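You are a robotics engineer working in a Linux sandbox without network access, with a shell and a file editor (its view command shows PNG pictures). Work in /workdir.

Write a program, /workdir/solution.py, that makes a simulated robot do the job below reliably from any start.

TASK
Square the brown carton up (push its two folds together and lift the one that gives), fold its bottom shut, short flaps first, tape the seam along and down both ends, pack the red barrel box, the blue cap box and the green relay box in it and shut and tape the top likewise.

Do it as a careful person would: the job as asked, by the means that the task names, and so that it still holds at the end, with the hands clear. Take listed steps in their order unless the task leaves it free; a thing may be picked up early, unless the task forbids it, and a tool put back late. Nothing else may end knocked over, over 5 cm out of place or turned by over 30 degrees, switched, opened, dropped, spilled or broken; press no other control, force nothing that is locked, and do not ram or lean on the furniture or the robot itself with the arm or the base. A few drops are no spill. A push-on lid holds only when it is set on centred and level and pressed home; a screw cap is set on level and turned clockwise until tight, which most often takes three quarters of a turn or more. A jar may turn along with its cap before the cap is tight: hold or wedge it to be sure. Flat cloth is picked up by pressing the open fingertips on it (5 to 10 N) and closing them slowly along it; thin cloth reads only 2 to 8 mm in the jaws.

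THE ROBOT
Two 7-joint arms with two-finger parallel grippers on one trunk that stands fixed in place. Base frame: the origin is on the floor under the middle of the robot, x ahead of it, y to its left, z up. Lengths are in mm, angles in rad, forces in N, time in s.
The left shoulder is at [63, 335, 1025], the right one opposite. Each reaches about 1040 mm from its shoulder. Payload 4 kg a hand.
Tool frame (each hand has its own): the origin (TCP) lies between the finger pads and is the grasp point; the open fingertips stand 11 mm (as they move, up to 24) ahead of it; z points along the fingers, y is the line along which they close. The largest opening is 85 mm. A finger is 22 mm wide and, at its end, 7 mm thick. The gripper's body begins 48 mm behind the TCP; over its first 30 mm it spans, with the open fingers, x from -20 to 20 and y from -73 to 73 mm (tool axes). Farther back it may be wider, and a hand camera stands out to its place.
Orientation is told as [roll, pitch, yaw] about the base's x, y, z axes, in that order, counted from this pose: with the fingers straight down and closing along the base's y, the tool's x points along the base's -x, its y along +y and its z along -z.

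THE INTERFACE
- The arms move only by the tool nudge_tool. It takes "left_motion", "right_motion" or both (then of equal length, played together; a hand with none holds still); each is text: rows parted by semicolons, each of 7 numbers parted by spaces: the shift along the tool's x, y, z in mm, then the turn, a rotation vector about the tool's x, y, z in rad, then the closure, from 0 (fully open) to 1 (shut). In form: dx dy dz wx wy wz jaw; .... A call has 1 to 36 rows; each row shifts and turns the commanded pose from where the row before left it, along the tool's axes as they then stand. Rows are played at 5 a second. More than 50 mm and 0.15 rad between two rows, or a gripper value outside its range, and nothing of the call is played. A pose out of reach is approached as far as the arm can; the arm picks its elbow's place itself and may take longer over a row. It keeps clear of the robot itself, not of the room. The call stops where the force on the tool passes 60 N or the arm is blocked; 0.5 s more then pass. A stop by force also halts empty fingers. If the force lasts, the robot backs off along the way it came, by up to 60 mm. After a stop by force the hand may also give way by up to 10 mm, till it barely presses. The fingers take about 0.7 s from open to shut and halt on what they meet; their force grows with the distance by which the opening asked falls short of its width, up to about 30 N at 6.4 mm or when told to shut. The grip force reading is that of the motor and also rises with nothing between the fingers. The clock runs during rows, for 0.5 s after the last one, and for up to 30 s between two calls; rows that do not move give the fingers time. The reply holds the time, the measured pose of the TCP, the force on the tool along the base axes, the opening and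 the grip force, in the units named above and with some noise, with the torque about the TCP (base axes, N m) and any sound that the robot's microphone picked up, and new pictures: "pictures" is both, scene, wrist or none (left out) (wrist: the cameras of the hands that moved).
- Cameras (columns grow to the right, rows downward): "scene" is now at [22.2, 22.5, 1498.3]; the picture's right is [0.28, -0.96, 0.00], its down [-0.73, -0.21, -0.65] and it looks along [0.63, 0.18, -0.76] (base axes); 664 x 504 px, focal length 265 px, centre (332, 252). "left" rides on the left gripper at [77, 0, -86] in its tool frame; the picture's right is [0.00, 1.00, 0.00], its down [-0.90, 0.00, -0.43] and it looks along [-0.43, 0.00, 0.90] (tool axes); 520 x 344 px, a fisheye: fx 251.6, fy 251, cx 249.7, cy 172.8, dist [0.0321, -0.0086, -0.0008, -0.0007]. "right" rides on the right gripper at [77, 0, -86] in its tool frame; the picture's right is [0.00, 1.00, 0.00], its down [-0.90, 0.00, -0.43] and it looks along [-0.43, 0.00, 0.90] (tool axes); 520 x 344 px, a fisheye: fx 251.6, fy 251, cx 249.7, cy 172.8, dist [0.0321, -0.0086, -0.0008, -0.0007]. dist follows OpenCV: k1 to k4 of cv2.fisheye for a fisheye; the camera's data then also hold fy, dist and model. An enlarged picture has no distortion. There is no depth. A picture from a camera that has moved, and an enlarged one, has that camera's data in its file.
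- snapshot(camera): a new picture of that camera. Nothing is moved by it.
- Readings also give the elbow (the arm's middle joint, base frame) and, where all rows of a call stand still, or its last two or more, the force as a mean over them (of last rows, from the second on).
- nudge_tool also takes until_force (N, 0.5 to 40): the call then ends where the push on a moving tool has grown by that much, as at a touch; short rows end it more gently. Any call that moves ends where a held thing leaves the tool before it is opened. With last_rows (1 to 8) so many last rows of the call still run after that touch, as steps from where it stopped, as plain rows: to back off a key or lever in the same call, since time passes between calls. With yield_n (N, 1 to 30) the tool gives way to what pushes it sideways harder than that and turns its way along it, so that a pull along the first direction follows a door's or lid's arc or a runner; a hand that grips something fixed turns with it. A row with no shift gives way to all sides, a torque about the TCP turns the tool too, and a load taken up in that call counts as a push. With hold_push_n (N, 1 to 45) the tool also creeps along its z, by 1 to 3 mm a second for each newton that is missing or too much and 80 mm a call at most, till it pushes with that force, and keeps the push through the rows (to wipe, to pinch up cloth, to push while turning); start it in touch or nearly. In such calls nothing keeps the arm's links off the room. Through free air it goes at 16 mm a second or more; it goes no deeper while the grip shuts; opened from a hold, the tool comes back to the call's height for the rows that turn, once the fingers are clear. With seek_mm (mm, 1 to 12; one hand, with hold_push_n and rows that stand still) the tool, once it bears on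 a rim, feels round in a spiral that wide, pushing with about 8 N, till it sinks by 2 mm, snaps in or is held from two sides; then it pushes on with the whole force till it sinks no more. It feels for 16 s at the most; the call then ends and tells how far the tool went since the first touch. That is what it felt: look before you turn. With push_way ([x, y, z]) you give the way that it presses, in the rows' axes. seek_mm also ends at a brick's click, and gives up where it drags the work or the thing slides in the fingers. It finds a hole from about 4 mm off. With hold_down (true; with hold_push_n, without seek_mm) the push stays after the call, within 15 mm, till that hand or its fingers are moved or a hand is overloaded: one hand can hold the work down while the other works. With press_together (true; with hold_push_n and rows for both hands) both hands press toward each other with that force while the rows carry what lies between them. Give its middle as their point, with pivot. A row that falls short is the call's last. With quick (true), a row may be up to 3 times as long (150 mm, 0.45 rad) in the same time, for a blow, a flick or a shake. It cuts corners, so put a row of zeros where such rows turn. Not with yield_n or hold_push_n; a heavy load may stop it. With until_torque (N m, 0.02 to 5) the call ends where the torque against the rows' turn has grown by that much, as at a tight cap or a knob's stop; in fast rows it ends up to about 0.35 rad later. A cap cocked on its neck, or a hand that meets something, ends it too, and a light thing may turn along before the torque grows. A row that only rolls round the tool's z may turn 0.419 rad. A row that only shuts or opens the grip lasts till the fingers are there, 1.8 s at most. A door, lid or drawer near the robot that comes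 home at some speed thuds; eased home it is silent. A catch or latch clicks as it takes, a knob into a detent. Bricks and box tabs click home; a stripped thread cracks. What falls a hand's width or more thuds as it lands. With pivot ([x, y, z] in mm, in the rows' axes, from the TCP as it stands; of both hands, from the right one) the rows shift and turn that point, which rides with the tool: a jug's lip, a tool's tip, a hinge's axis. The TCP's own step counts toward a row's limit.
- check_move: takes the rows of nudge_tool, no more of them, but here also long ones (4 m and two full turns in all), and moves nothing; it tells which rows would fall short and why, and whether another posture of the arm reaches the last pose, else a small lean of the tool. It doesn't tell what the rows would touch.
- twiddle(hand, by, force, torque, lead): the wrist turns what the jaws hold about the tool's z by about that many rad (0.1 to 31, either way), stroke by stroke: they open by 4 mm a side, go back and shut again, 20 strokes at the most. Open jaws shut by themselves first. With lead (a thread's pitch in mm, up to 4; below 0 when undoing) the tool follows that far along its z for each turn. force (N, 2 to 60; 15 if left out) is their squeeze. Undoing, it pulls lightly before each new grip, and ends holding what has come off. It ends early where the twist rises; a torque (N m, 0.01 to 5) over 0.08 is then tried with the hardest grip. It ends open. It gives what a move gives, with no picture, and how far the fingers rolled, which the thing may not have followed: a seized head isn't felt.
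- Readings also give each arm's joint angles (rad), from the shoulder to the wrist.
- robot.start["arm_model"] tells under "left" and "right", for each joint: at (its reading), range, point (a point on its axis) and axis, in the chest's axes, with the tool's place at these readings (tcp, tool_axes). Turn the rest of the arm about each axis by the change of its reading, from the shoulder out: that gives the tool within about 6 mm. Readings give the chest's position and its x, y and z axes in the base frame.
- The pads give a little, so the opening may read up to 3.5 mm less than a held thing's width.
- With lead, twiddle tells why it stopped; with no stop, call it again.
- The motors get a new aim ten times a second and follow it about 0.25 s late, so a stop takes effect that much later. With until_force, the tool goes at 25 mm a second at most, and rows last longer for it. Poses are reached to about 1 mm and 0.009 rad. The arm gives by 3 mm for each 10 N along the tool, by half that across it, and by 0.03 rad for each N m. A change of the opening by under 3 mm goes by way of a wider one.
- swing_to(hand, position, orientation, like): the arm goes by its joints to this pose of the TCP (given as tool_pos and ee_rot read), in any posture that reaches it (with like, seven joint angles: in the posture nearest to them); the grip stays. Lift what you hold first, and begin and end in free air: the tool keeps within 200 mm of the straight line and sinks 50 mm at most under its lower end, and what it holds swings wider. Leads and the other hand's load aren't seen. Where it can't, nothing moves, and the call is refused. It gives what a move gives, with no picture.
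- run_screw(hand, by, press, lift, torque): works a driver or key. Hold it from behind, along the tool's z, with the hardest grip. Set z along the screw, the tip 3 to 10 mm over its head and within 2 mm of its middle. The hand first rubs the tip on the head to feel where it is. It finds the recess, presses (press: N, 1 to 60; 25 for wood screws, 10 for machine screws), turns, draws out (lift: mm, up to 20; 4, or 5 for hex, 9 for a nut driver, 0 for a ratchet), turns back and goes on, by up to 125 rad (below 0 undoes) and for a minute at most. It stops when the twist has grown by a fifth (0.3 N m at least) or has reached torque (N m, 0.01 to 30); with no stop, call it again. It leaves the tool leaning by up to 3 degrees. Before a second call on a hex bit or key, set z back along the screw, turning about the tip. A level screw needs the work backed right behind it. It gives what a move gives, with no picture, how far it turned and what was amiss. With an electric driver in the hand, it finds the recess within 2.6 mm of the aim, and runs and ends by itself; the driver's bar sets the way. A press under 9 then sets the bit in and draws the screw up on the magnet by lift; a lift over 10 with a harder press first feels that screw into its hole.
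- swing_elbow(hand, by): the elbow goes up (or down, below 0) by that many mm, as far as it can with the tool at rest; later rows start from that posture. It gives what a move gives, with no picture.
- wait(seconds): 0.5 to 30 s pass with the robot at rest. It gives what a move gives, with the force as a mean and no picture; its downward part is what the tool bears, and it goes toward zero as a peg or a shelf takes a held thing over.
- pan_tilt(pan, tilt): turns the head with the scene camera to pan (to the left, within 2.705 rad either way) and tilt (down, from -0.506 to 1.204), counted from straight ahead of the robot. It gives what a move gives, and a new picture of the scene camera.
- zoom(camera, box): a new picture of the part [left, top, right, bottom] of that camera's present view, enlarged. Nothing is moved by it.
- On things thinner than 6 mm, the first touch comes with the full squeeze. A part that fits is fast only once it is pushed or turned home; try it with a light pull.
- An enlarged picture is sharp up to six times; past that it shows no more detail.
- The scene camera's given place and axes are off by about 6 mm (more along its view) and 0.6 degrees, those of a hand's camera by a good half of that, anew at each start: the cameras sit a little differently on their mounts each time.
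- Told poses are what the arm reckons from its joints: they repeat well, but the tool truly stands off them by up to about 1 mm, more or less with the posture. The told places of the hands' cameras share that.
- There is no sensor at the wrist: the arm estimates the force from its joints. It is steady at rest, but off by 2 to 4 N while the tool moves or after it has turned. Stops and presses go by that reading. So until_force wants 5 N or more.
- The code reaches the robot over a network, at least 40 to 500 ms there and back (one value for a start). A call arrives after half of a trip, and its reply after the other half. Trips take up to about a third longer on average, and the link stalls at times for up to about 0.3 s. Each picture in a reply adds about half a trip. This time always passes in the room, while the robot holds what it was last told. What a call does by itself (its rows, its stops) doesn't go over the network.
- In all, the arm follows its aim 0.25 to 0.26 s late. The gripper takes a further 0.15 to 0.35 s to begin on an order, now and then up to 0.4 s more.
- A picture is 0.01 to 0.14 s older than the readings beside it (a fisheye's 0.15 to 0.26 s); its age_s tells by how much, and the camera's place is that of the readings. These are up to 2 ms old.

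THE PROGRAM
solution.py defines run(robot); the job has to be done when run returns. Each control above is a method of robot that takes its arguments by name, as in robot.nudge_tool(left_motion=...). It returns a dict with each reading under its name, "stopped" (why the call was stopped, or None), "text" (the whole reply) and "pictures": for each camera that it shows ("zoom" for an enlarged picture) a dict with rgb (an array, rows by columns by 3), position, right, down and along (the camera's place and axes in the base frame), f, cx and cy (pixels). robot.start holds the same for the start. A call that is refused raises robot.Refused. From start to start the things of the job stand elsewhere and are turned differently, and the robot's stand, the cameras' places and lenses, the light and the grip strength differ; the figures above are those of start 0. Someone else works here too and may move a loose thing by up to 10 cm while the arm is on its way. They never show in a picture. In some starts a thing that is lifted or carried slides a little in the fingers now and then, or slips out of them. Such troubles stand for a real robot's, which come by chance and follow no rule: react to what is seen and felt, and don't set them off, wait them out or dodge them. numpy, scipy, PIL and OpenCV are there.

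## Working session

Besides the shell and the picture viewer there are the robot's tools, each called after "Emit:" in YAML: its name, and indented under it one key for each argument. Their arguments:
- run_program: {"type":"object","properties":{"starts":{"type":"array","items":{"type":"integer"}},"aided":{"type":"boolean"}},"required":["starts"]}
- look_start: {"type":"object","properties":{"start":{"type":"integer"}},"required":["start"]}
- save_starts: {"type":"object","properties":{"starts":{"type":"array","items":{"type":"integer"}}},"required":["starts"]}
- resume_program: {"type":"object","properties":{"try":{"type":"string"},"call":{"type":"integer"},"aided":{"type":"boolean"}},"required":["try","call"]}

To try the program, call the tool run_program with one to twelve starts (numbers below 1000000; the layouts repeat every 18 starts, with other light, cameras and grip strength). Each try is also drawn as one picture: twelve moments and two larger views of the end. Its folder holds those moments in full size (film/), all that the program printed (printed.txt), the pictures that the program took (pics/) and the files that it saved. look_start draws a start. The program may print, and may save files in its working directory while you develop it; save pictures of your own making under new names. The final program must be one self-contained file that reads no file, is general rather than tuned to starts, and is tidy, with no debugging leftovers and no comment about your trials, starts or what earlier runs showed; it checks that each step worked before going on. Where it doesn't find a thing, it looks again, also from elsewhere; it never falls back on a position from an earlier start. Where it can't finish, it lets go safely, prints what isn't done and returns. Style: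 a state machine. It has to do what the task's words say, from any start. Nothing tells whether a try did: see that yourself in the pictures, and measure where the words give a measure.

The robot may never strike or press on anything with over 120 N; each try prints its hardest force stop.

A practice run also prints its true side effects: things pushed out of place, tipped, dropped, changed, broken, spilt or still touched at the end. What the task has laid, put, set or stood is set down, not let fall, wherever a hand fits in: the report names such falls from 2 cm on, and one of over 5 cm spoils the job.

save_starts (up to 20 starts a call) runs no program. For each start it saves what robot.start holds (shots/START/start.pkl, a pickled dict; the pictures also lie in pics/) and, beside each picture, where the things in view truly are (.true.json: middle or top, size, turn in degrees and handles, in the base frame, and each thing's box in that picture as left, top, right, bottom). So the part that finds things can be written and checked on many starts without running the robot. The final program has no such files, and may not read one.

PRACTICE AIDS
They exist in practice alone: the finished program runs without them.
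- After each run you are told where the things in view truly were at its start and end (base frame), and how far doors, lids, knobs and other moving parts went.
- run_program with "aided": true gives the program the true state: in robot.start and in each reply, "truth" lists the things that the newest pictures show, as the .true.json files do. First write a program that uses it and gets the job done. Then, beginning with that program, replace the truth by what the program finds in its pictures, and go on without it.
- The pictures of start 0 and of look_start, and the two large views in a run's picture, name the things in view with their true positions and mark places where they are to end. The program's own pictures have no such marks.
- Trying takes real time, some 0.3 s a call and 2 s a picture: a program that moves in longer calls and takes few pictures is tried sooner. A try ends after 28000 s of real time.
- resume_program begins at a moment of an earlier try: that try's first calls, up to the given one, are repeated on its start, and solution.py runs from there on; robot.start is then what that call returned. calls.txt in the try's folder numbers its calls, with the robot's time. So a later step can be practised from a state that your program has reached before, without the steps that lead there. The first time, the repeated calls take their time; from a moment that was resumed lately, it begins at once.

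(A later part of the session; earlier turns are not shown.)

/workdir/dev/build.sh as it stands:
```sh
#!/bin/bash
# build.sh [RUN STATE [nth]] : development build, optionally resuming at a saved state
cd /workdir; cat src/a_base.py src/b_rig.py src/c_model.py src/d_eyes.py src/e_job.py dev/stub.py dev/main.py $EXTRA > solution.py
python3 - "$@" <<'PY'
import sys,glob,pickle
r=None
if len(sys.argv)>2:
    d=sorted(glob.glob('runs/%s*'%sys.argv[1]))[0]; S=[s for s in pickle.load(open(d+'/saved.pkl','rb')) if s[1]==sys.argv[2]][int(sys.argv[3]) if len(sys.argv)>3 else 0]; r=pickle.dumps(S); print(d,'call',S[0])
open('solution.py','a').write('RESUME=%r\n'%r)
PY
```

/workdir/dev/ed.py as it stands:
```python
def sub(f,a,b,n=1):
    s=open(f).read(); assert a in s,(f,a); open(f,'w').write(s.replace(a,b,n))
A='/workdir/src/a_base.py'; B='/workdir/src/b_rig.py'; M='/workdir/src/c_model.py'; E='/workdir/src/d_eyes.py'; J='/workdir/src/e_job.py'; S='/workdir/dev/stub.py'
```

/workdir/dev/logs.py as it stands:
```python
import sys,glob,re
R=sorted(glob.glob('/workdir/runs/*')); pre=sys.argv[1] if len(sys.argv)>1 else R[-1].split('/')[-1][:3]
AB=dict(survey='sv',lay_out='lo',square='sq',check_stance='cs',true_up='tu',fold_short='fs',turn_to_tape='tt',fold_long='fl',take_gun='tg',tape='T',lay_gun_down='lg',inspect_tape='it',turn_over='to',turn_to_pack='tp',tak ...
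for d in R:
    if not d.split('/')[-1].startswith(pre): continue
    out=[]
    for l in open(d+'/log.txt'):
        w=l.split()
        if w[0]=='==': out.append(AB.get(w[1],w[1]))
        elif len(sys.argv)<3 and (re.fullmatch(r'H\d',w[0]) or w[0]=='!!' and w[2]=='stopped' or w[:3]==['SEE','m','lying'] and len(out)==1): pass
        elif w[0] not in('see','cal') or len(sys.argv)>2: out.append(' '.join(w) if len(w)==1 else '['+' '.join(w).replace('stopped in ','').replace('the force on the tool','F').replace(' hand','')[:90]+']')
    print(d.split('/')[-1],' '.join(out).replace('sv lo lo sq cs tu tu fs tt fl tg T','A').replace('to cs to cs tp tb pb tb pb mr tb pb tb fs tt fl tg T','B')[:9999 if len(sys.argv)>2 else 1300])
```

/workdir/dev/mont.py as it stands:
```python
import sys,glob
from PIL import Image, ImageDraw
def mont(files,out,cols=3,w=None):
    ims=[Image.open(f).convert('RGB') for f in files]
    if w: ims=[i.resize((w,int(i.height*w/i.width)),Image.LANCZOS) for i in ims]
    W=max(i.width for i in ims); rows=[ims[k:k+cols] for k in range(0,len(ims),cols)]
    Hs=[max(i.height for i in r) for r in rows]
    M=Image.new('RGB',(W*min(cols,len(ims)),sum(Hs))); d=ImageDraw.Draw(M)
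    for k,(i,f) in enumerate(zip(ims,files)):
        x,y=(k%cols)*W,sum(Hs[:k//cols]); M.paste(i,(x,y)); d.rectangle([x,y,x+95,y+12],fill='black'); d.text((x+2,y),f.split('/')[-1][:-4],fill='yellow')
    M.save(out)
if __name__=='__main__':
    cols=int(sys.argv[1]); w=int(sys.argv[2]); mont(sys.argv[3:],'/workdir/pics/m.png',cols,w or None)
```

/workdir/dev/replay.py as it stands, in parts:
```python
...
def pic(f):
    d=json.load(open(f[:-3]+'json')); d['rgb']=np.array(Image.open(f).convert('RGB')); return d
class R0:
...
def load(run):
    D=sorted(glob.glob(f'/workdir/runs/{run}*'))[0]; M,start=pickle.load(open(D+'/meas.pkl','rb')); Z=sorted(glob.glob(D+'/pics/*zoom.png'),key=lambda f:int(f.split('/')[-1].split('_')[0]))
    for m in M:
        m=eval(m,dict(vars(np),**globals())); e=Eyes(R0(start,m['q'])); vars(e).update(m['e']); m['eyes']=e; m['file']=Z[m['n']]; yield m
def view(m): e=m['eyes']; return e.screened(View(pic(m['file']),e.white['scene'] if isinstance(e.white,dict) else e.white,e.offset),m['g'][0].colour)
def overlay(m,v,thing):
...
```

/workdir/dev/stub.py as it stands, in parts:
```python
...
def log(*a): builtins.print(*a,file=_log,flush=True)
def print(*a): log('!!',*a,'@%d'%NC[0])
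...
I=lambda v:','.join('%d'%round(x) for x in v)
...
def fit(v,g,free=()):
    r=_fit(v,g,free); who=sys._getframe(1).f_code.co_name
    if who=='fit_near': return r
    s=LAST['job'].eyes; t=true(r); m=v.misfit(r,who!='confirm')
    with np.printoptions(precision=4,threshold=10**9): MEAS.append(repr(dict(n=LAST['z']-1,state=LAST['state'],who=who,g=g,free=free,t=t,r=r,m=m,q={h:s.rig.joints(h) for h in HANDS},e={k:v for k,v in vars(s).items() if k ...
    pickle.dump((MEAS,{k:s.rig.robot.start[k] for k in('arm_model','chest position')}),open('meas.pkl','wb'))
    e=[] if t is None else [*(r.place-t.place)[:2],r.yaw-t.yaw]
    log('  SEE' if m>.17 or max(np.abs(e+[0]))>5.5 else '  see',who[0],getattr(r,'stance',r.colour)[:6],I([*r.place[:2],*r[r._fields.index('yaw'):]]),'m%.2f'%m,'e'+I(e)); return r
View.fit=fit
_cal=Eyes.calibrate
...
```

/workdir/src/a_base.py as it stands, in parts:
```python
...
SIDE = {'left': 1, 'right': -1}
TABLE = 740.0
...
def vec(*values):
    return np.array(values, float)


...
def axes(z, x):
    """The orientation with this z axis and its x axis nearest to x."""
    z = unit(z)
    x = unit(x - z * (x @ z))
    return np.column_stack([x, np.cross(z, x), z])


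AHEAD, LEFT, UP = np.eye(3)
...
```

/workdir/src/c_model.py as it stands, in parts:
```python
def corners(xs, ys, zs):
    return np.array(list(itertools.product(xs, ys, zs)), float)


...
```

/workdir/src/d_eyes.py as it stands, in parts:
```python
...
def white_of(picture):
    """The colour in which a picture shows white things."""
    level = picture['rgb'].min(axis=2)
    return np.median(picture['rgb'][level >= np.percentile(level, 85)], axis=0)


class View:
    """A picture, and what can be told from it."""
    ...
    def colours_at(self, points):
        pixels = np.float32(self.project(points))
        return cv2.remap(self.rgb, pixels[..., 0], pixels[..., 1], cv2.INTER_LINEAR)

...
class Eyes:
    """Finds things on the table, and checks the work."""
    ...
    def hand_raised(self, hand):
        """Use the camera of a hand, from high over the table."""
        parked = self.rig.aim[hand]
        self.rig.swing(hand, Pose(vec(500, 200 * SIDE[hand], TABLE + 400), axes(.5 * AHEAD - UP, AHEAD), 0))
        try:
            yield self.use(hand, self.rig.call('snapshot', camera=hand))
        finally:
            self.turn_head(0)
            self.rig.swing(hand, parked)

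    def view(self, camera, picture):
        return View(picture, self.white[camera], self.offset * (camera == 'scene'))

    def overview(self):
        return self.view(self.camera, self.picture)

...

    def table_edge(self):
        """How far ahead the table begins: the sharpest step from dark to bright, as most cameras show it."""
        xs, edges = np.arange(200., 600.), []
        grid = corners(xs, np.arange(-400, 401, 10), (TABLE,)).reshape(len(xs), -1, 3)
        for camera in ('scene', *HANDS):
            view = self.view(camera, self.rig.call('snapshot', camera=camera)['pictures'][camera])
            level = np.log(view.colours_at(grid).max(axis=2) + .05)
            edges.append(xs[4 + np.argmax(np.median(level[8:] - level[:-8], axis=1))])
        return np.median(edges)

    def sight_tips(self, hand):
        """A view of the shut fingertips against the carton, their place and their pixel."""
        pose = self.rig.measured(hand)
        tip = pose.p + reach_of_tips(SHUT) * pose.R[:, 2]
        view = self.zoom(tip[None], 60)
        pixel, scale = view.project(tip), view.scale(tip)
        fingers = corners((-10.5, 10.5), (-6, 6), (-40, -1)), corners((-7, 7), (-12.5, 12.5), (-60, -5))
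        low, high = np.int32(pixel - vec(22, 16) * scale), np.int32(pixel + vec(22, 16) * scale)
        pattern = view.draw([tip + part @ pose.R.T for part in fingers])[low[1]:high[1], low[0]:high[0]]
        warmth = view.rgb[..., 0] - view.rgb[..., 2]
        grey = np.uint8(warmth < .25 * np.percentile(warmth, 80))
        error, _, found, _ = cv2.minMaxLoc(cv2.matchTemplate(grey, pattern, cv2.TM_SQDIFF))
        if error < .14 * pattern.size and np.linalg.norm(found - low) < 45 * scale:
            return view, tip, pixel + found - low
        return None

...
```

Emit:
run_program:
  starts: [2016,2011,1034,2001]
  aided: true

```text
start 2016: the program ran to its end; ended at 42 s after 30 calls; force stops 0; side effects: none; picture: runs/080_start2016/film.png
truly, at the start (base frame, mm): brown carton middle [595.0, 85.0, 742.0], turned -90.0 degrees; red barrel box middle [557.0, 268.0, 755.0], turned 126.0 degrees; brown carton inside top [553.0, 85.0, 818.0], turned -90.0 degrees; blue cap box middle [609.0, 408.0, 758.0], turned -42.0 degrees; green relay box middle [746.0, 320.0, 756.0], turned -67.0 degrees; brown carton back bottom flap middle [509.0, -65.0, 751.0], turned to 0.0 degrees (shut 90.0, open 0.0); brown carton back wall middle [595.0, -65.0, 751.0], turned to 178.0 degrees (shut 90.0, open 0.0); brown carton front bottom flap middle [509.0, 85.0, 742.0], turned to 0.0 degrees (shut 90.0, open 0.0); brown carton left bottom flap middle [513.0, 120.0, 748.0], turned to 0.0 degrees (shut 90.0, open 0.0); brown carton back top flap middle [681.0, -65.0, 751.0], turned to 0.0 degrees (shut 90.0, open 0.0); brown carton left wall middle [595.0, 120.0, 748.0], turned to 2.0 degrees (shut 90.0, open 0.0); brown carton front top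 flap middle [681.0, 85.0, 742.0], turned to 0.0 degrees (shut 90.0, open 0.0); brown carton left top flap middle [677.0, 120.0, 748.0], turned to 0.0 degrees (shut 90.0, open 0.0); red tape gun middle [609.0, -331.0, 769.0], turned 10.0 degrees
truly, at the end (base frame, mm): red barrel box middle [557.0, 268.0, 755.0], turned 126.0 degrees; brown carton inside top [553.0, 85.0, 818.0], turned -90.0 degrees; blue cap box middle [609.0, 408.0, 758.0], turned -42.0 degrees; green relay box middle [746.0, 320.0, 756.0], turned -67.0 degrees; red tape gun middle [609.0, -331.0, 769.0], turned 10.0 degrees; brown carton left bottom flap middle [513.0, 120.0, 748.0], turned to 0.0 degrees (shut 90.0, open 0.0); brown carton right bottom flap middle [513.0, -100.0, 744.0], turned to -0.0 degrees (shut 90.0, open 0.0); wide-bore barrel middle [600.0, -560.0, 752.0], turned -90.0 degrees; brown carton left wall middle [595.0, 120.0, 748.0], turned to 2.0 degrees (shut 90.0, open 0.0); brown carton front bottom flap middle [509.0, 85.0, 742.0], turned to 0.0 degrees (shut 90.0, open 0.0); brown carton back bottom flap middle [509.0, -65.0, 751.0], turned to 0.0 degrees (shut 90.0, open 0.0)
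truly, parts that move: brown carton back bottom flap turns from 90 (shut) to 0 (open) degrees: 0 at the start, 0 to 0 on the way, 0 at the end; brown carton back wall turns from 90 (shut) to 0 (open) degrees: 178 at the start, 178 to 178 on the way, 178 at the end; brown carton front bottom flap turns from 90 (shut) to 0 (open) degrees: 0 at the start, 0 to 0 on the way, 0 at the end; brown carton left bottom flap turns from 90 (shut) to 0 (open) degrees: 0 at the start, 0 to 0 on the way, 0 at the end; brown carton back top flap turns from 90 (shut) to 0 (open) degrees: 0 at the start, 0 to 0 on the way, 0 at the end; brown carton left wall turns from 90 (shut) to 0 (open) degrees: 2 at the start, 2 to 2 on the way, 2 at the end; brown carton front top flap turns from 90 (shut) to 0 (open) degrees: 0 at the start, 0 to 0 on the way, 0 at the end; brown carton left top flap turns from 90 (shut) to 0 (open) degrees: 0 at the start, 0 to 0 on the way, 0 at the end

start 2011: the program ran to its end; ended at 53 s after 33 calls; force stops 0; side effects: none; picture: runs/080_start2011/film.png
truly, at the start (base frame, mm): brown carton middle [537.0, -40.0, 742.0], turned -83.0 degrees; red barrel box middle [618.0, 138.0, 755.0], turned 4.0 degrees; brown carton inside top [495.0, -45.0, 818.0], turned -83.0 degrees; blue cap box middle [691.0, 259.0, 758.0], turned 36.0 degrees; green relay box middle [572.0, 396.0, 756.0], turned 120.0 degrees; brown carton front bottom flap middle [452.0, -51.0, 742.0], turned to 0.0 degrees (shut 90.0, open 0.0); brown carton left bottom flap middle [451.0, -16.0, 748.0], turned to 0.0 degrees (shut 90.0, open 0.0); brown carton back bottom flap middle [471.0, -200.0, 751.0], turned to 0.0 degrees (shut 90.0, open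 0.0); brown carton left wall middle [533.0, -5.0, 748.0], turned to 2.0 degrees (shut 90.0, open 0.0); brown carton back wall middle [557.0, -189.0, 751.0], turned to 178.0 degrees (shut 90.0, open 0.0); brown carton left top flap middle [614.0, 6.0, 748.0], turned to 0.0 degrees (shut 90.0, open 0.0); brown carton front top flap middle [623.0, -29.0, 742.0], turned to 0.0 degrees (shut 90.0, open 0.0); brown carton back top flap middle [642.0, -177.0, 751.0], turned to 0.0 degrees (shut 90.0, open 0.0); red tape gun middle [559.0, -381.0, 769.0], turned 10.0 degrees
truly, at the end (base frame, mm): red barrel box middle [618.0, 138.0, 755.0], turned 4.0 degrees; brown carton inside top [495.0, -45.0, 818.0], turned -83.0 degrees; blue cap box middle [691.0, 259.0, 758.0], turned 36.0 degrees; green relay box middle [572.0, 396.0, 756.0], turned 120.0 degrees; red tape gun middle [559.0, -381.0, 769.0], turned 10.0 degrees; brown carton back bottom flap middle [471.0, -200.0, 751.0], turned to 0.0 degrees (shut 90.0, open 0.0); brown carton back wall middle [557.0, -189.0, 751.0], turned to 178.0 degrees (shut 90.0, open 0.0); brown carton back top flap middle [642.0, -177.0, 751.0], turned to 0.0 degrees (shut 90.0, open 0.0); wide-bore barrel middle [550.0, -610.0, 752.0], turned -90.0 degrees
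truly, parts that move: brown carton front bottom flap turns from 90 (shut) to 0 (open) degrees: 0 at the start, 0 to 0 on the way, 0 at the end; brown carton left bottom flap turns from 90 (shut) to 0 (open) degrees: 0 at the start, 0 to 0 on the way, 0 at the end; brown carton back bottom flap turns from 90 (shut) to 0 (open) degrees: 0 at the start, 0 to 0 on the way, 0 at the end; brown carton left wall turns from 90 (shut) to 0 (open) degrees: 2 at the start, 2 to 2 on the way, 2 at the end; brown carton back wall turns from 90 (shut) to 0 (open) degrees: 178 at the start, 178 to 178 on the way, 178 at the end; brown carton left top flap turns from 90 (shut) to 0 (open) degrees: 0 at the start, 0 to 0 on the way, 0 at the end; brown carton front top flap turns from 90 (shut) to 0 (open) degrees: 0 at the start, 0 to 0 on the way, 0 at the end; brown carton back top flap turns from 90 (shut) to 0 (open) degrees: 0 at the start, 0 to 0 on the way, 0 at the end

start 1034: the program ran to its end; ended at 43 s after 33 calls; force stops 0; side effects: none; picture: runs/080_start1034/film.png
truly, at the start (base frame, mm): brown carton middle [525.0, 50.0, 742.0], turned -117.0 degrees; red barrel box middle [365.0, 296.0, 755.0], turned 135.0 degrees; brown carton inside top [488.0, 69.0, 818.0], turned -117.0 degrees; blue cap box middle [455.0, 423.0, 758.0], turned -97.0 degrees; green relay box middle [561.0, 238.0, 756.0], turned 43.0 degrees; brown carton back wall middle [457.0, -84.0, 751.0], turned to 178.0 degrees (shut 90.0, open 0.0); brown carton back bottom flap middle [380.0, -44.0, 751.0], turned to 0.0 degrees (shut 90.0, open 0.0); brown carton back top flap middle [534.0, -123.0, 751.0], turned to 0.0 degrees (shut 90.0, open 0.0); brown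 carton front bottom flap middle [449.0, 89.0, 742.0], turned to 0.0 degrees (shut 90.0, open 0.0); brown carton left wall middle [542.0, 81.0, 748.0], turned to 2.0 degrees (shut 90.0, open 0.0); brown carton left bottom flap middle [468.0, 119.0, 748.0], turned to 0.0 degrees (shut 90.0, open 0.0); brown carton front top flap middle [602.0, 10.0, 742.0], turned to 0.0 degrees (shut 90.0, open 0.0); brown carton left top flap middle [615.0, 43.0, 748.0], turned to 0.0 degrees (shut 90.0, open 0.0); red tape gun middle [509.0, -331.0, 769.0], turned 10.0 degrees; leaflet middle [804.0, 118.0, 873.0], turned -82.0 degrees
truly, at the end (base frame, mm): red barrel box middle [365.0, 296.0, 755.0], turned 135.0 degrees; brown carton inside top [488.0, 69.0, 818.0], turned -117.0 degrees; blue cap box middle [455.0, 423.0, 758.0], turned -97.0 degrees; green relay box middle [561.0, 238.0, 756.0], turned 43.0 degrees; red tape gun middle [509.0, -331.0, 769.0], turned 10.0 degrees; wide-bore barrel middle [500.0, -560.0, 752.0], turned -90.0 degrees; brown carton left bottom flap middle [468.0, 119.0, 748.0], turned to 0.0 degrees (shut 90.0, open 0.0); brown carton back top flap middle [534.0, -123.0, 751.0], turned to 0.0 degrees (shut 90.0, open 0.0); brown carton back wall middle [457.0, -84.0, 751.0], turned to 178.0 degrees (shut 90.0, open 0.0); brown carton front bottom flap middle [449.0, 89.0, 742.0], turned to 0.0 degrees (shut 90.0, open 0.0); wide-bore barrel middle [430.0, -630.0, 752.0], turned -10.0 degrees; brown carton left wall middle [542.0, 81.0, 748.0], turned to 2.0 degrees (shut 90.0, open 0.0)
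truly, parts that move: brown carton back wall turns from 90 (shut) to 0 (open) degrees: 178 at the start, 178 to 178 on the way, 178 at the end; brown carton back bottom flap turns from 90 (shut) to 0 (open) degrees: 0 at the start, 0 to 0 on the way, 0 at the end; brown carton back top flap turns from 90 (shut) to 0 (open) degrees: 0 at the start, 0 to 0 on the way, 0 at the end; brown carton front bottom flap turns from 90 (shut) to 0 (open) degrees: 0 at the start, 0 to 0 on the way, 0 at the end; brown carton left wall turns from 90 (shut) to 0 (open) degrees: 2 at the start, 2 to 2 on the way, 2 at the end; brown carton left bottom flap turns from 90 (shut) to 0 (open) degrees: 0 at the start, 0 to 0 on the way, 0 at the end; brown carton front top flap turns from 90 (shut) to 0 (open) degrees: 0 at the start, 0 to 0 on the way, 0 at the end; brown carton left top flap turns from 90 (shut) to 0 (open) degrees: 0 at the start, 0 to 0 on the way, 0 at the end

start 2001: the program ran to its end; ended at 57 s after 30 calls; force stops 0; side effects: none; picture: runs/080_start2001/film.png
truly, at the start (base frame, mm): brown carton middle [538.0, 5.0, 742.0], turned -93.0 degrees; red barrel box middle [413.0, 305.0, 755.0], turned -98.0 degrees; brown carton inside top [496.0, 7.0, 818.0], turned -93.0 degrees; blue cap box middle [616.0, 316.0, 758.0], turned 71.0 degrees; green relay box middle [580.0, 183.0, 756.0], turned -177.0 degrees; brown carton back bottom flap middle [444.0, -140.0, 751.0], turned to 0.0 degrees (shut 90.0, open 0.0); brown carton front bottom flap middle [452.0, 9.0, 742.0], turned to 0.0 degrees (shut 90.0, open 0.0); brown carton left bottom flap middle [457.0, 44.0, 748.0], turned to 0.0 degrees (shut 90.0, open 0.0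); brown carton back wall middle [530.0, -145.0, 751.0], turned to 178.0 degrees (shut 90.0, open 0.0); brown carton left wall middle [540.0, 40.0, 748.0], turned to 2.0 degrees (shut 90.0, open 0.0); brown carton back top flap middle [617.0, -149.0, 751.0], turned to 0.0 degrees (shut 90.0, open 0.0); brown carton front top flap middle [624.0, 1.0, 742.0], turned to 0.0 degrees (shut 90.0, open 0.0); brown carton left top flap middle [622.0, 36.0, 748.0], turned to 0.0 degrees (shut 90.0, open 0.0); leaflet middle [857.0, -103.0, 873.0], turned -84.0 degrees; red tape gun middle [559.0, -431.0, 769.0], turned 10.0 degrees
truly, at the end (base frame, mm): red barrel box middle [413.0, 305.0, 755.0], turned -98.0 degrees; brown carton inside top [496.0, 7.0, 818.0], turned -93.0 degrees; blue cap box middle [616.0, 316.0, 758.0], turned 71.0 degrees; green relay box middle [580.0, 183.0, 756.0], turned -177.0 degrees; red tape gun middle [559.0, -431.0, 769.0], turned 10.0 degrees; brown carton back bottom flap middle [444.0, -140.0, 751.0], turned to 0.0 degrees (shut 90.0, open 0.0); brown carton back wall middle [530.0, -145.0, 751.0], turned to 178.0 degrees (shut 90.0, open 0.0); brown carton back top flap middle [617.0, -149.0, 751.0], turned to 0.0 degrees (shut 90.0, open 0.0)
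truly, parts that move: brown carton back bottom flap turns from 90 (shut) to 0 (open) degrees: 0 at the start, 0 to 0 on the way, 0 at the end; brown carton front bottom flap turns from 90 (shut) to 0 (open) degrees: 0 at the start, 0 to 0 on the way, 0 at the end; brown carton left bottom flap turns from 90 (shut) to 0 (open) degrees: 0 at the start, 0 to 0 on the way, 0 at the end; brown carton back wall turns from 90 (shut) to 0 (open) degrees: 178 at the start, 178 to 178 on the way, 178 at the end; brown carton left wall turns from 90 (shut) to 0 (open) degrees: 2 at the start, 2 to 2 on the way, 2 at the end; brown carton back top flap turns from 90 (shut) to 0 (open) degrees: 0 at the start, 0 to 0 on the way, 0 at the end; brown carton front top flap turns from 90 (shut) to 0 (open) degrees: 0 at the start, 0 to 0 on the way, 0 at the end; brown carton left top flap turns from 90 (shut) to 0 (open) degrees: 0 at the start, 0 to 0 on the way, 0 at the end
```

```bash
cd /workdir && python3 dev/logs.py 080 v; ls runs/080_start2016/pics/*.png | xargs -n1 basename | tr '\n' ' '; python3 dev/mont.py 4 340 $(ls runs/080_start2016/pics/*.png | sed -n '6,17p')
```

```text
080_start1034 [EDGE 310(0.60/0.01) 204(0.57/0.21) 204(0.47/0.38)] [SEE m lying 522,58,63,88,0,0 m0.23 e-3,8,0] [FOUND left carton True] [see m green 556,242,43,0 m0.08 e-5,4,0] [FOUND left green box True] [see m blue 452,427,-97,0 m0.14 e-3,4,0] [FOUND left blue box True] [see m lying 524,49,62,88,0,0 m0.12 e] [FOUND right carton True] [SEE m orange 504,-332,10,0,0 m0.28 e-5,-1,0] [FOUND right tape gun False]
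080_start2001 [EDGE 351(0.67/0.02) 210(1.11/0.18) 204(0.65/0.44)] [see m lying 542,8,87,88,0,0 m0.11 e4,3,0] [FOUND left carton True] [see m green 583,184,184,0 m0.11 e3,1,1] [FOUND left green box True] [see m blue 619,316,71,0 m0.11 e3,0,0] [FOUND left blue box True] [see m lying 538,5,87,88,0,0 m0.10 e] [FOUND right carton True] [SEE m orange 561,-431,11,0,0 m0.21 e2,0,1] [FOUND right tape gun True]
080_start2011 [EDGE 353(0.77/0.00) 204(0.91/0.17) 204(0.55/0.40)] [SEE m lying 537,-34,97,88,0,0 m0.13 e0,6,0] [FOUND left carton True] [see m green 570,396,120,0 m0.11 e-2,0,0] [FOUND left green box True] [see m blue 688,261,36,0 m0.14 e-3,2,0] [FOUND left blue box True] [SEE m lying 539,-34,97,88,0,0 m0.12 e2,6,0] [FOUND right carton True] [SEE m orange 563,-379,11,0,0 m0.33 e4,2,1] [FOUND right tape gun False]
080_start2016 [EDGE 379(0.00/0.00) 206(1.20/0.07) 204(0.29/0.20)] [see m lying 598,82,90,88,0,0 m0.06 e3,-3,0] [FOUND left carton True] [see m green 750,321,-67,0 m0.06 e4,1,0] [FOUND left green box True] [see m blue 612,408,-41,0 m0.08 e3,0,1] [FOUND left blue box True] [see m lying 591,84,90,88,0,0 m0.06 e] [FOUND right carton True] [see m orange 609,-332,10,0,0 m0.14 e0,-1,0] [FOUND right tape gun True]
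000_left.png 000_right.png 000_scene.png 007_scene.png 008_scene.png 009_left.png 010_right.png 013_left.png 014_zoom.png 015_zoom.png 016_zoom.png 017_zoom.png 019_zoom.png 020_zoom.png 021_scene.png 027_right.png 028_zoom.png 029_zoom.png 030_zoom.png 031_zoom.png 032_scene.png 
```

View /workdir/pics/m.png

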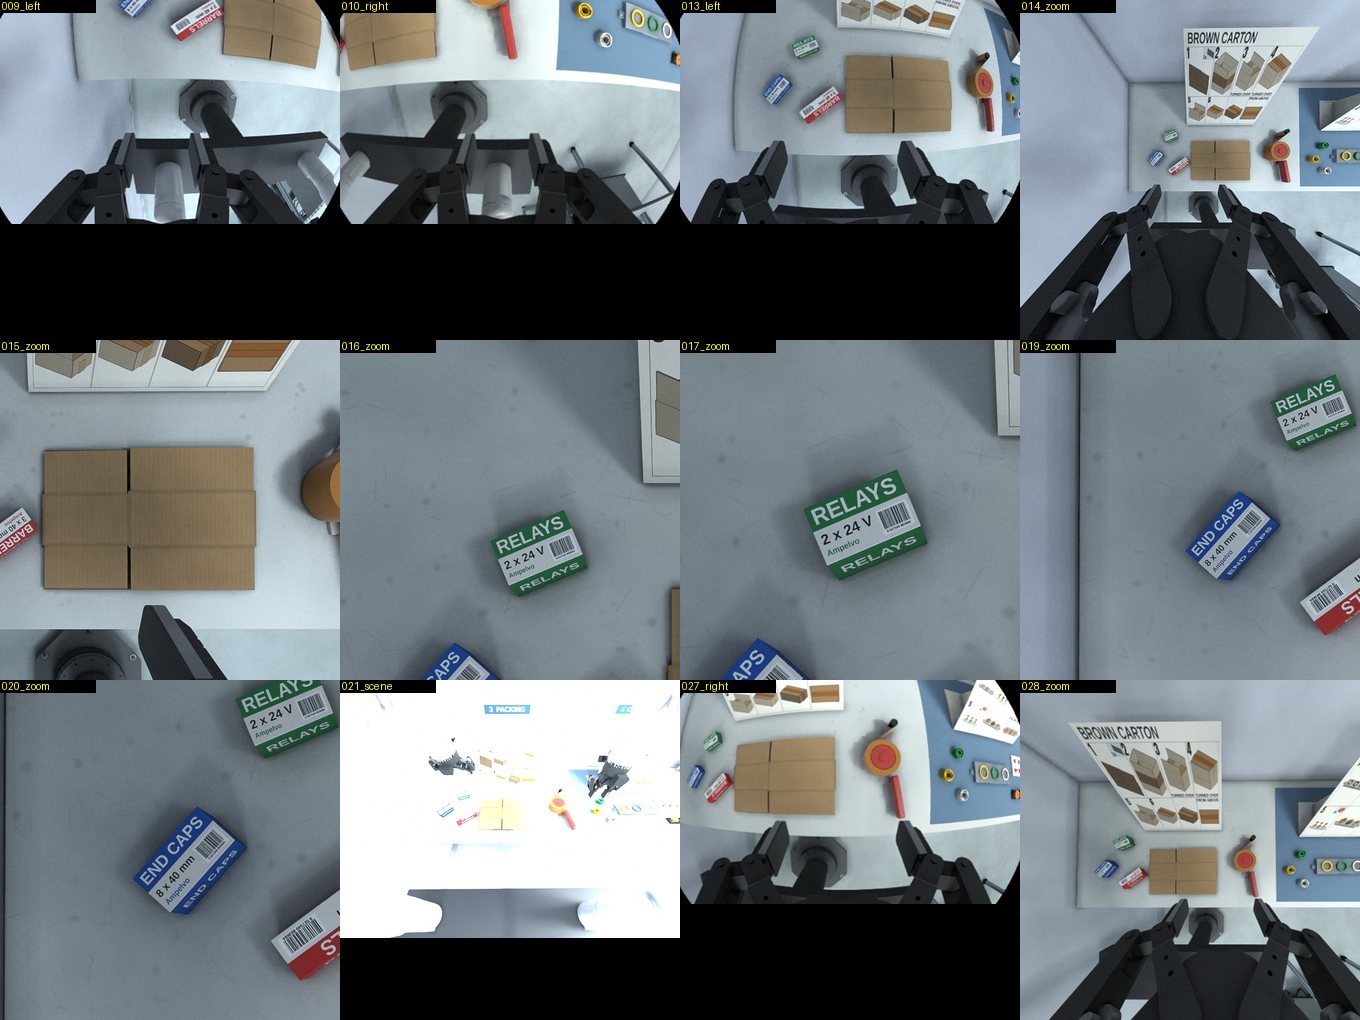

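```bash
cd /workdir && cat > /tmp/t2.py <<'EOF'
exec(open('/workdir/dev/replay.py').read())
rows=[]
for D in sorted(glob.glob('/workdir/runs/07[34]_*')+glob.glob('/workdir/runs/06[34]_*')):
    f=sorted(glob.glob(D+'/pics/0*_scene.png'))[1]; p=pic(f); v=View(p,white_of(p))
    xs=np.arange(200.,600.); grid=corners(xs,np.arange(-400,401,10),(TABLE,)).reshape(len(xs),-1,3)
    level=np.log(v.colours_at(grid).max(axis=2)+.05); a=np.median(level[8:]-level[:-8],axis=1)
    level=np.log(v.colours_at(grid).mean(axis=2)+.05); b=np.median(level[8:]-level[:-8],axis=1); k=np.argmax(b)
    rows.append('%s:%d/%d(%.3f/%.3f)'%(D[-4:],xs[4+a.argmax()],xs[4+k],b[k],b[np.abs(np.arange(len(b))-k)>20].max()))
print(*rows)
EOF
python3 /tmp/t2.py
```

```text
1008:389/389(0.699/0.031) 1009:299/299(0.899/0.007) 1010:407/407(0.748/0.105) 1011:353/353(0.609/0.007) 1012:343/343(0.820/0.007) 1013:301/301(0.864/0.061) 1014:349/349(0.636/0.008) 1015:251/251(0.734/0.009) 1016:299/299(0.570/0.011) 1017:352/352(0.614/0.005) 1018:450/450(0.306/0.005) 1019:357/359(0.747/0.012) 1020:349/349(0.757/0.008) 1021:342/342(0.679/0.006) 1022:246/246(0.723/0.014) 1023:338/338(0.395/0.001) 1024:349/349(0.751/0.008) 1025:364/364(0.856/0.008) 1027:287/287(0.789/0.008) 1031:309/309(0.667/0.053) 1033:258/258(0.713/0.007) 1034:310/310(0.621/0.009) 1040:249/249(0.326/0.018) 1045:299/299(0.898/0.006) 2000:398/398(0.604/0.036) 2001:351/351(0.703/0.021) 2002:340/340(0.702/0.008) 2003:299/299(0.619/0.043) 2004:360/361(0.596/0.005) 2005:236/238(0.839/0.009) 2006:303/302(0.750/0.011) 2007:356/356(0.565/0.005) 2008:433/433(0.986/0.006) 2009:349/349(0.584/0.016) 2010:349/349(0.775/0.006) 2011:352/352(0.847/0.003) 2012:249/249(0.926/0.015) 2013:342/342(0.641/0.004) 2014:351/353(0.656/0.007) 2015:339/339(0.884/0.006) 2016:255/380(0.007/0.003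) 2017:302/302(0.774/0.007) 2018:389/389(0.150/0.029) 2019:342/342(0.769/0.021) 2030:254/254(0.808/0.012) 2031:340/340(0.685/0.005) 2032:365/365(0.712/0.008) 2035:295/295(0.395/0.007)
```

```bash
cd /workdir && cat > /tmp/e.py <<'EOF'
exec(open('/workdir/dev/ed.py').read())
s=open(E).read()
a=s.index('    def table_edge('); b=s.index('    def sight_tips(')
s=s[:a]+'''    def table_edge(self):
        """How far ahead the table begins: the sharpest step from dark to bright."""
        xs = np.arange(200., 600.)
        grid = corners(xs, np.arange(-400, 401, 10), (TABLE,)).reshape(len(xs), -1, 3)
        level = np.log(self.overview().colours_at(grid).mean(axis=2) + .05)
        return xs[4 + np.argmax(np.median(level[8:] - level[:-8], axis=1))]

'''+s[b:]
open(E,'w').write(s)
sub(E,"vec(500, 200 * SIDE[hand], TABLE + 400), axes(.5 * AHEAD - UP, AHEAD), 0","vec(430, 200 * SIDE[hand], TABLE + 470), axes(.36 * AHEAD - UP, AHEAD), 0")
sub('/workdir/dev/replay.py',"e=Eyes(R0(start,m['q'])); vars(e).update(m['e'])","e=Eyes(R0(start,m['q'])); e.camera='scene'; vars(e).update(m['e'])")
sub('/workdir/dev/replay.py',"e.white['scene'] if isinstance(e.white,dict) else e.white,e.offset)","e.white[e.camera] if isinstance(e.white,dict) else e.white,e.offset*(e.camera=='scene'))")
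sub(S,"who[0],getattr(r","who[0]+s.camera[0].upper().replace('S',''),getattr(r")
EOF
python3 /tmp/e.py; dev/build.sh
```

```text
(no output)
```

Emit:
run_program:
  starts: [2016]
  aided: true

```text
start 2016: the program ran to its end; ended at 268 s after 263 calls; force stops 0; side effects: none; picture: runs/081_start2016/film.png
truly, at the start (base frame, mm): brown carton middle [595.0, 85.0, 742.0], turned -90.0 degrees; red barrel box middle [557.0, 268.0, 755.0], turned 126.0 degrees; brown carton inside top [553.0, 85.0, 818.0], turned -90.0 degrees; blue cap box middle [609.0, 408.0, 758.0], turned -42.0 degrees; green relay box middle [746.0, 320.0, 756.0], turned -67.0 degrees; brown carton back bottom flap middle [509.0, -65.0, 751.0], turned to 0.0 degrees (shut 90.0, open 0.0); brown carton back wall middle [595.0, -65.0, 751.0], turned to 178.0 degrees (shut 90.0, open 0.0); brown carton front bottom flap middle [509.0, 85.0, 742.0], turned to 0.0 degrees (shut 90.0, open 0.0); brown carton left bottom flap middle [513.0, 120.0, 748.0], turned to 0.0 degrees (shut 90.0, open 0.0); brown carton back top flap middle [681.0, -65.0, 751.0], turned to 0.0 degrees (shut 90.0, open 0.0); brown carton left wall middle [595.0, 120.0, 748.0], turned to 2.0 degrees (shut 90.0, open 0.0); brown carton front top flap middle [681.0, 85.0, 742.0], turned to 0.0 degrees (shut 90.0, open 0.0); brown carton left top flap middle [677.0, 120.0, 748.0], turned to 0.0 degrees (shut 90.0, open 0.0); red tape gun middle [609.0, -331.0, 769.0], turned 10.0 degrees
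truly, at the end (base frame, mm): brown carton middle [595.0, 85.0, 742.0], turned -90.0 degrees; red barrel box middle [557.0, 268.0, 755.0], turned 126.0 degrees; brown carton inside top [553.0, 85.0, 818.0], turned -90.0 degrees; blue cap box middle [609.0, 408.0, 758.0], turned -42.0 degrees; green relay box middle [746.0, 320.0, 756.0], turned -67.0 degrees; red tape gun middle [609.0, -331.0, 769.0], turned 10.0 degrees; brown carton left bottom flap middle [513.0, 120.0, 748.0], turned to 0.0 degrees (shut 90.0, open 0.0); brown carton right bottom flap middle [513.0, -100.0, 744.0], turned to -0.0 degrees (shut 90.0, open 0.0); wide-bore barrel middle [600.0, -560.0, 752.0], turned -90.0 degrees; brown carton left wall middle [595.0, 120.0, 748.0], turned to 2.0 degrees (shut 90.0, open 0.0); brown carton front bottom flap middle [509.0, 85.0, 742.0], turned to 0.0 degrees (shut 90.0, open 0.0)
truly, parts that move: brown carton back bottom flap turns from 90 (shut) to 0 (open) degrees: 0 at the start, 0 to 0 on the way, 0 at the end; brown carton back wall turns from 90 (shut) to 0 (open) degrees: 178 at the start, 178 to 178 on the way, 178 at the end; brown carton front bottom flap turns from 90 (shut) to 0 (open) degrees: 0 at the start, 0 to 0 on the way, 0 at the end; brown carton left bottom flap turns from 90 (shut) to 0 (open) degrees: 0 at the start, 0 to 0 on the way, 0 at the end; brown carton back top flap turns from 90 (shut) to 0 (open) degrees: 0 at the start, 0 to 0 on the way, 0 at the end; brown carton left wall turns from 90 (shut) to 0 (open) degrees: 2 at the start, 2 to 2 on the way, 2 at the end; brown carton front top flap turns from 90 (shut) to 0 (open) degrees: 0 at the start, 0 to 0 on the way, 0 at the end; brown carton left top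 flap turns from 90 (shut) to 0 (open) degrees: 0 at the start, 0 to 0 on the way, 0 at the end
```

```bash
cd /workdir && python3 dev/logs.py 081 v | cut -c1-1500; python3 dev/mont.py 4 340 $(ls runs/081_start2016/pics/*.png | sed -n '20,31p')
```

```text
081_start2016 sv [SEE m lying 605,73,178,88,0,0 m0.47 e10,-12,88] [SEE m lying 748,61,-4,88,0,0 m0.40 e153,-24,-94] [SEE m lying 741,65,-3,88,0,0 m0.55 e146,-20,-93] [SEE m lying 584,-63,-90,88,0,0 m0.43 e-11,-148,-180] [SEE m lying 597,-56,-85,88,0,0 m0.57 e2,-141,-175] [SEE m lying 746,38,347,88,0,0 m0.44 e151,-47,257] [SEE m lying 741,58,353,88,0,0 m0.55 e146,-27,263] [SEE m lying 746,39,-13,88,0,0 m0.44 e151,-46,-103] [SEE m lying 741,61,-6,88,0,0 m0.55 e146,-24,-96] [see mL lying 599,82,90,88,0,0 m0.06 e4,-3,0] [AT survey:12/cal:0] [!! survey: the fingertips are not to be seen @52] rec sv [SEE m lying 605,73,178,88,0,0 m0.47 e10,-12,88] [SEE m lying 749,63,-3,88,0,0 m0.39 e154,-22,-93] [SEE m lying 740,64,-4,88,0,0 m0.56 e145,-21,-94] [SEE m lying 583,-62,-90,88,0,0 m0.43 e-12,-147,-180] [SEE m lying 611,-56,-81,88,0,0 m0.58 e16,-141,-171] [SEE m lying 746,40,347,88,0,0 m0.44 e151,-45,257] [SEE m lying 742,50,350,88,0,0 m0.55 e147,-35,260] [SEE m lying 603,73,167,88,0,0 m0.43 e8,-12,77] [SEE m lying 596,76,174,88,0,0 m0.55 e1,-9,84] [see mL lying 600,82,90,88,0,0 m0.06 e5,-3,0] [AT survey:12/cal:0] [!! survey: the fingertips are not to be seen @104] rec sv [SEE m lying 604,73,176,88,0,0 m0.48 e9,-12,86] [SEE m lying 750,62,-4,88,0,0 m0.40 e155,-23,-94] [SEE m lying 740,63,-4,88,0,0 m0.56 e145,-22,-94] [SEE m lying 584,-62,270,88,0,0 m0.42 e-11,-147,180] [SEE m lying 611,-53,279,88,0,0 m0.58 e16,-138,189] [SEE m lying 745,38,346,88,0,0 m0.44 e150,-47,256] [SEE m lying 742
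```

View /workdir/pics/m.png

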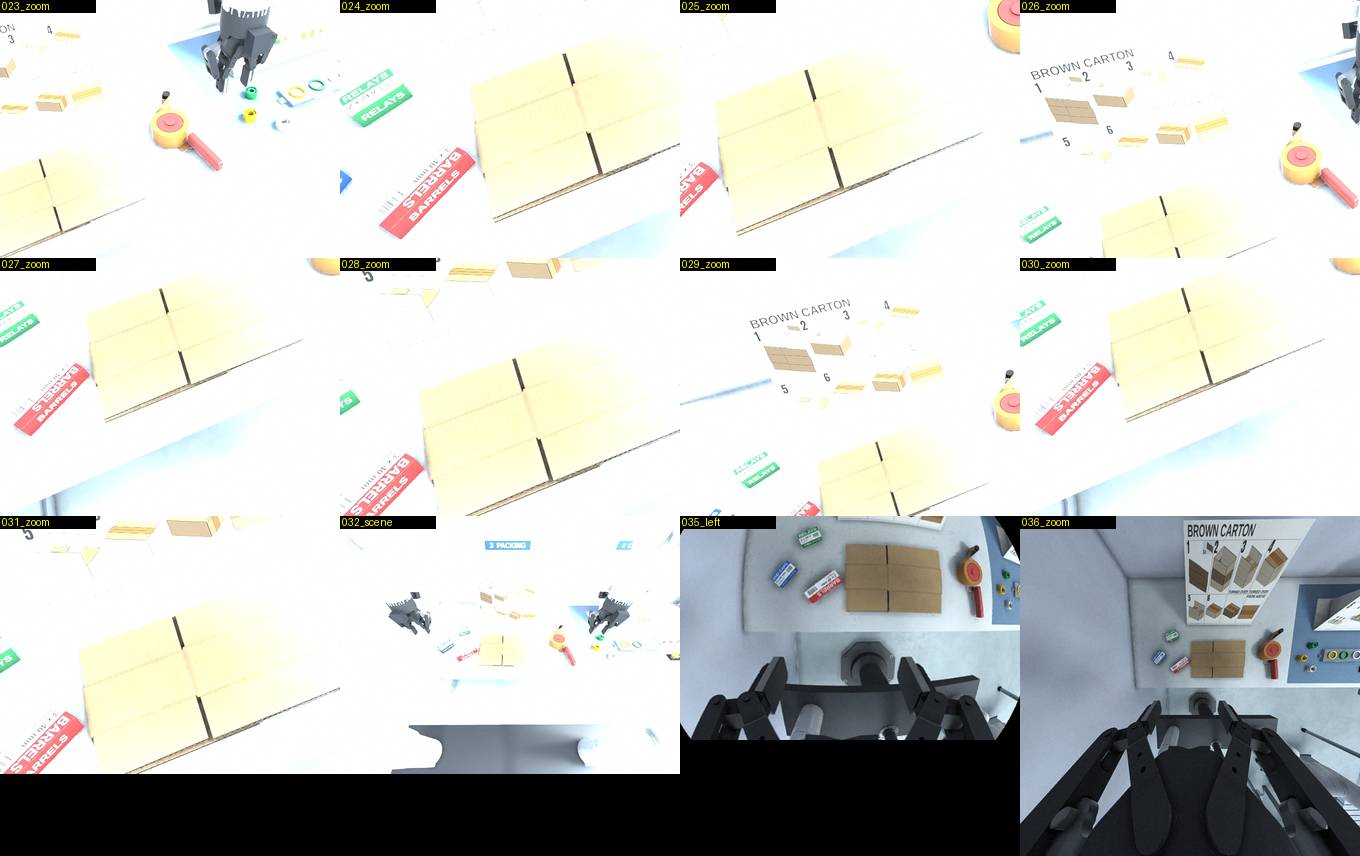

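```bash
cd /workdir && cat > /tmp/e.py <<'EOF'
exec(open('/workdir/dev/ed.py').read())
sub(E,"grey = np.uint8(warmth < .25 * np.percentile(warmth, 80))","grey = np.uint8((warmth < .25 * np.percentile(warmth, 80)) & ~view.overexposed)")
sub(S,"    log('  SEE' if m>.17","    if m<.36 or who!='measure' or max(np.abs(e+[0]))<15: log('  SEE' if m>.17")
EOF
python3 /tmp/e.py; dev/build.sh
```

```text
(no output)
```

Emit:
run_program:
  starts: [2016]
  aided: true

```text
start 2016: the program crashed; ended at 22 s after 8 calls; force stops 0; side effects: none; picture: runs/082_start2016/film.png
truly, at the start (base frame, mm): brown carton middle [595.0, 85.0, 742.0], turned -90.0 degrees; red barrel box middle [557.0, 268.0, 755.0], turned 126.0 degrees; brown carton inside top [553.0, 85.0, 818.0], turned -90.0 degrees; blue cap box middle [609.0, 408.0, 758.0], turned -42.0 degrees; green relay box middle [746.0, 320.0, 756.0], turned -67.0 degrees; brown carton back bottom flap middle [509.0, -65.0, 751.0], turned to 0.0 degrees (shut 90.0, open 0.0); brown carton back wall middle [595.0, -65.0, 751.0], turned to 178.0 degrees (shut 90.0, open 0.0); brown carton front bottom flap middle [509.0, 85.0, 742.0], turned to 0.0 degrees (shut 90.0, open 0.0); brown carton left bottom flap middle [513.0, 120.0, 748.0], turned to 0.0 degrees (shut 90.0, open 0.0); brown carton back top flap middle [681.0, -65.0, 751.0], turned to 0.0 degrees (shut 90.0, open 0.0); brown carton left wall middle [595.0, 120.0, 748.0], turned to 2.0 degrees (shut 90.0, open 0.0); brown carton front top flap middle [681.0, 85.0, 742.0], turned to 0.0 degrees (shut 90.0, open 0.0); brown carton left top flap middle [677.0, 120.0, 748.0], turned to 0.0 degrees (shut 90.0, open 0.0); red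 tape gun middle [609.0, -331.0, 769.0], turned 10.0 degrees
truly, at the end (base frame, mm): brown carton middle [595.0, 85.0, 742.0], turned -90.0 degrees; red barrel box middle [557.0, 268.0, 755.0], turned 126.0 degrees; brown carton inside top [553.0, 85.0, 818.0], turned -90.0 degrees; blue cap box middle [609.0, 408.0, 758.0], turned -42.0 degrees; green relay box middle [746.0, 320.0, 756.0], turned -67.0 degrees; red tape gun middle [609.0, -331.0, 769.0], turned 10.0 degrees; brown carton left bottom flap middle [513.0, 120.0, 748.0], turned to 0.0 degrees (shut 90.0, open 0.0); brown carton right bottom flap middle [513.0, -100.0, 744.0], turned to -0.0 degrees (shut 90.0, open 0.0); wide-bore barrel middle [600.0, -560.0, 752.0], turned -90.0 degrees; brown carton left wall middle [595.0, 120.0, 748.0], turned to 2.0 degrees (shut 90.0, open 0.0); brown carton front bottom flap middle [509.0, 85.0, 742.0], turned to 0.0 degrees (shut 90.0, open 0.0); brown carton back bottom flap middle [509.0, -65.0, 751.0], turned to 0.0 degrees (shut 90.0, open 0.0)
truly, parts that move: brown carton back bottom flap turns from 90 (shut) to 0 (open) degrees: 0 at the start, 0 to 0 on the way, 0 at the end; brown carton back wall turns from 90 (shut) to 0 (open) degrees: 178 at the start, 178 to 178 on the way, 178 at the end; brown carton front bottom flap turns from 90 (shut) to 0 (open) degrees: 0 at the start, 0 to 0 on the way, 0 at the end; brown carton left bottom flap turns from 90 (shut) to 0 (open) degrees: 0 at the start, 0 to 0 on the way, 0 at the end; brown carton back top flap turns from 90 (shut) to 0 (open) degrees: 0 at the start, 0 to 0 on the way, 0 at the end; brown carton left wall turns from 90 (shut) to 0 (open) degrees: 2 at the start, 2 to 2 on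 the way, 2 at the end; brown carton front top flap turns from 90 (shut) to 0 (open) degrees: 0 at the start, 0 to 0 on the way, 0 at the end; brown carton left top flap turns from 90 (shut) to 0 (open) degrees: 0 at the start, 0 to 0 on the way, 0 at the end
Traceback (most recent call last):
  File "solution.py", line 1626, in run
    job.run(state)
    ~~~~~~~^^^^^^^
  File "solution.py", line 913, in run
    state = state()
  File "solution.py", line 1613, in g
    try: return f(job)
                ~^^^^^
  File "solution.py", line 1062, in survey
    flat = self.carton = eyes.search(Carton('lying', TABLE * UP, 90, shear=88))
                         ~~~~~~~~~~~^^^^^^^^^^^^^^^^^^^^^^^^^^^^^^^^^^^^^^^^^^^
  File "solution.py", line 772, in search
    if thing := self.examine(spot, guesses, free):
                ~~~~~~~~~~~~^^^^^^^^^^^^^^^^^^^^^
  File "solution.py", line 764, in examine
    return self.measure([thing], free) if view.misfit(thing) < 2 * self.WORST_FIT else None
           ~~~~~~~~~~~~^^^^^^^^^^^^^^^
  File "solution.py", line 750, in measure
    if distance(thing, guesses[0]) < 20:
       ~~~~~~~~^^^^^^^^^^^^^^^^^^^
  File "solution.py", line 58, in distance
    return np.linalg.norm(thing.place - other.place)
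                          ^^^^^^^^^^^
AttributeError: 'NoneType' object has no attribute 'place'
```

```bash
cd /workdir && python3 dev/logs.py 082 v | cut -c1-3000
```

```text
082_start2016 sv
```

```bash
cd /workdir && cat > /tmp/e.py <<'EOF'
exec(open('/workdir/dev/ed.py').read())
sub(S,"'e'+I(e)); return r","'e'+I(e))\n    return r")
EOF
python3 /tmp/e.py; dev/build.sh
```

```text
(no output)
```

Emit:
run_program:
  starts: [2016]
  aided: true

```text
start 2016: the program ran to its end; ended at 271 s after 264 calls; force stops 0; side effects: none; picture: runs/083_start2016/film.png
truly, at the start (base frame, mm): brown carton middle [595.0, 85.0, 742.0], turned -90.0 degrees; red barrel box middle [557.0, 268.0, 755.0], turned 126.0 degrees; brown carton inside top [553.0, 85.0, 818.0], turned -90.0 degrees; blue cap box middle [609.0, 408.0, 758.0], turned -42.0 degrees; green relay box middle [746.0, 320.0, 756.0], turned -67.0 degrees; brown carton back bottom flap middle [509.0, -65.0, 751.0], turned to 0.0 degrees (shut 90.0, open 0.0); brown carton back wall middle [595.0, -65.0, 751.0], turned to 178.0 degrees (shut 90.0, open 0.0); brown carton front bottom flap middle [509.0, 85.0, 742.0], turned to 0.0 degrees (shut 90.0, open 0.0); brown carton left bottom flap middle [513.0, 120.0, 748.0], turned to 0.0 degrees (shut 90.0, open 0.0); brown carton back top flap middle [681.0, -65.0, 751.0], turned to 0.0 degrees (shut 90.0, open 0.0); brown carton left wall middle [595.0, 120.0, 748.0], turned to 2.0 degrees (shut 90.0, open 0.0); brown carton front top flap middle [681.0, 85.0, 742.0], turned to 0.0 degrees (shut 90.0, open 0.0); brown carton left top flap middle [677.0, 120.0, 748.0], turned to 0.0 degrees (shut 90.0, open 0.0);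 red tape gun middle [609.0, -331.0, 769.0], turned 10.0 degrees
truly, at the end (base frame, mm): brown carton middle [595.0, 85.0, 742.0], turned -90.0 degrees; red barrel box middle [557.0, 268.0, 755.0], turned 126.0 degrees; brown carton inside top [553.0, 85.0, 818.0], turned -90.0 degrees; blue cap box middle [609.0, 408.0, 758.0], turned -42.0 degrees; green relay box middle [746.0, 320.0, 756.0], turned -67.0 degrees; red tape gun middle [609.0, -331.0, 769.0], turned 10.0 degrees; brown carton left bottom flap middle [513.0, 120.0, 748.0], turned to 0.0 degrees (shut 90.0, open 0.0); brown carton right bottom flap middle [513.0, -100.0, 744.0], turned to -0.0 degrees (shut 90.0, open 0.0); wide-bore barrel middle [600.0, -560.0, 752.0], turned -90.0 degrees; brown carton left wall middle [595.0, 120.0, 748.0], turned to 2.0 degrees (shut 90.0, open 0.0); brown carton front bottom flap middle [509.0, 85.0, 742.0], turned to 0.0 degrees (shut 90.0, open 0.0); brown carton back bottom flap middle [509.0, -65.0, 751.0], turned to 0.0 degrees (shut 90.0, open 0.0)
truly, parts that move: brown carton back bottom flap turns from 90 (shut) to 0 (open) degrees: 0 at the start, 0 to 0 on the way, 0 at the end; brown carton back wall turns from 90 (shut) to 0 (open) degrees: 178 at the start, 178 to 178 on the way, 178 at the end; brown carton front bottom flap turns from 90 (shut) to 0 (open) degrees: 0 at the start, 0 to 0 on the way, 0 at the end; brown carton left bottom flap turns from 90 (shut) to 0 (open) degrees: 0 at the start, 0 to 0 on the way, 0 at the end; brown carton back top flap turns from 90 (shut) to 0 (open) degrees: 0 at the start, 0 to 0 on the way, 0 at the end; brown carton left wall turns from 90 (shut) to 0 (open) degrees: 2 at the start, 2 to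 2 on the way, 2 at the end; brown carton front top flap turns from 90 (shut) to 0 (open) degrees: 0 at the start, 0 to 0 on the way, 0 at the end; brown carton left top flap turns from 90 (shut) to 0 (open) degrees: 0 at the start, 0 to 0 on the way, 0 at the end
```

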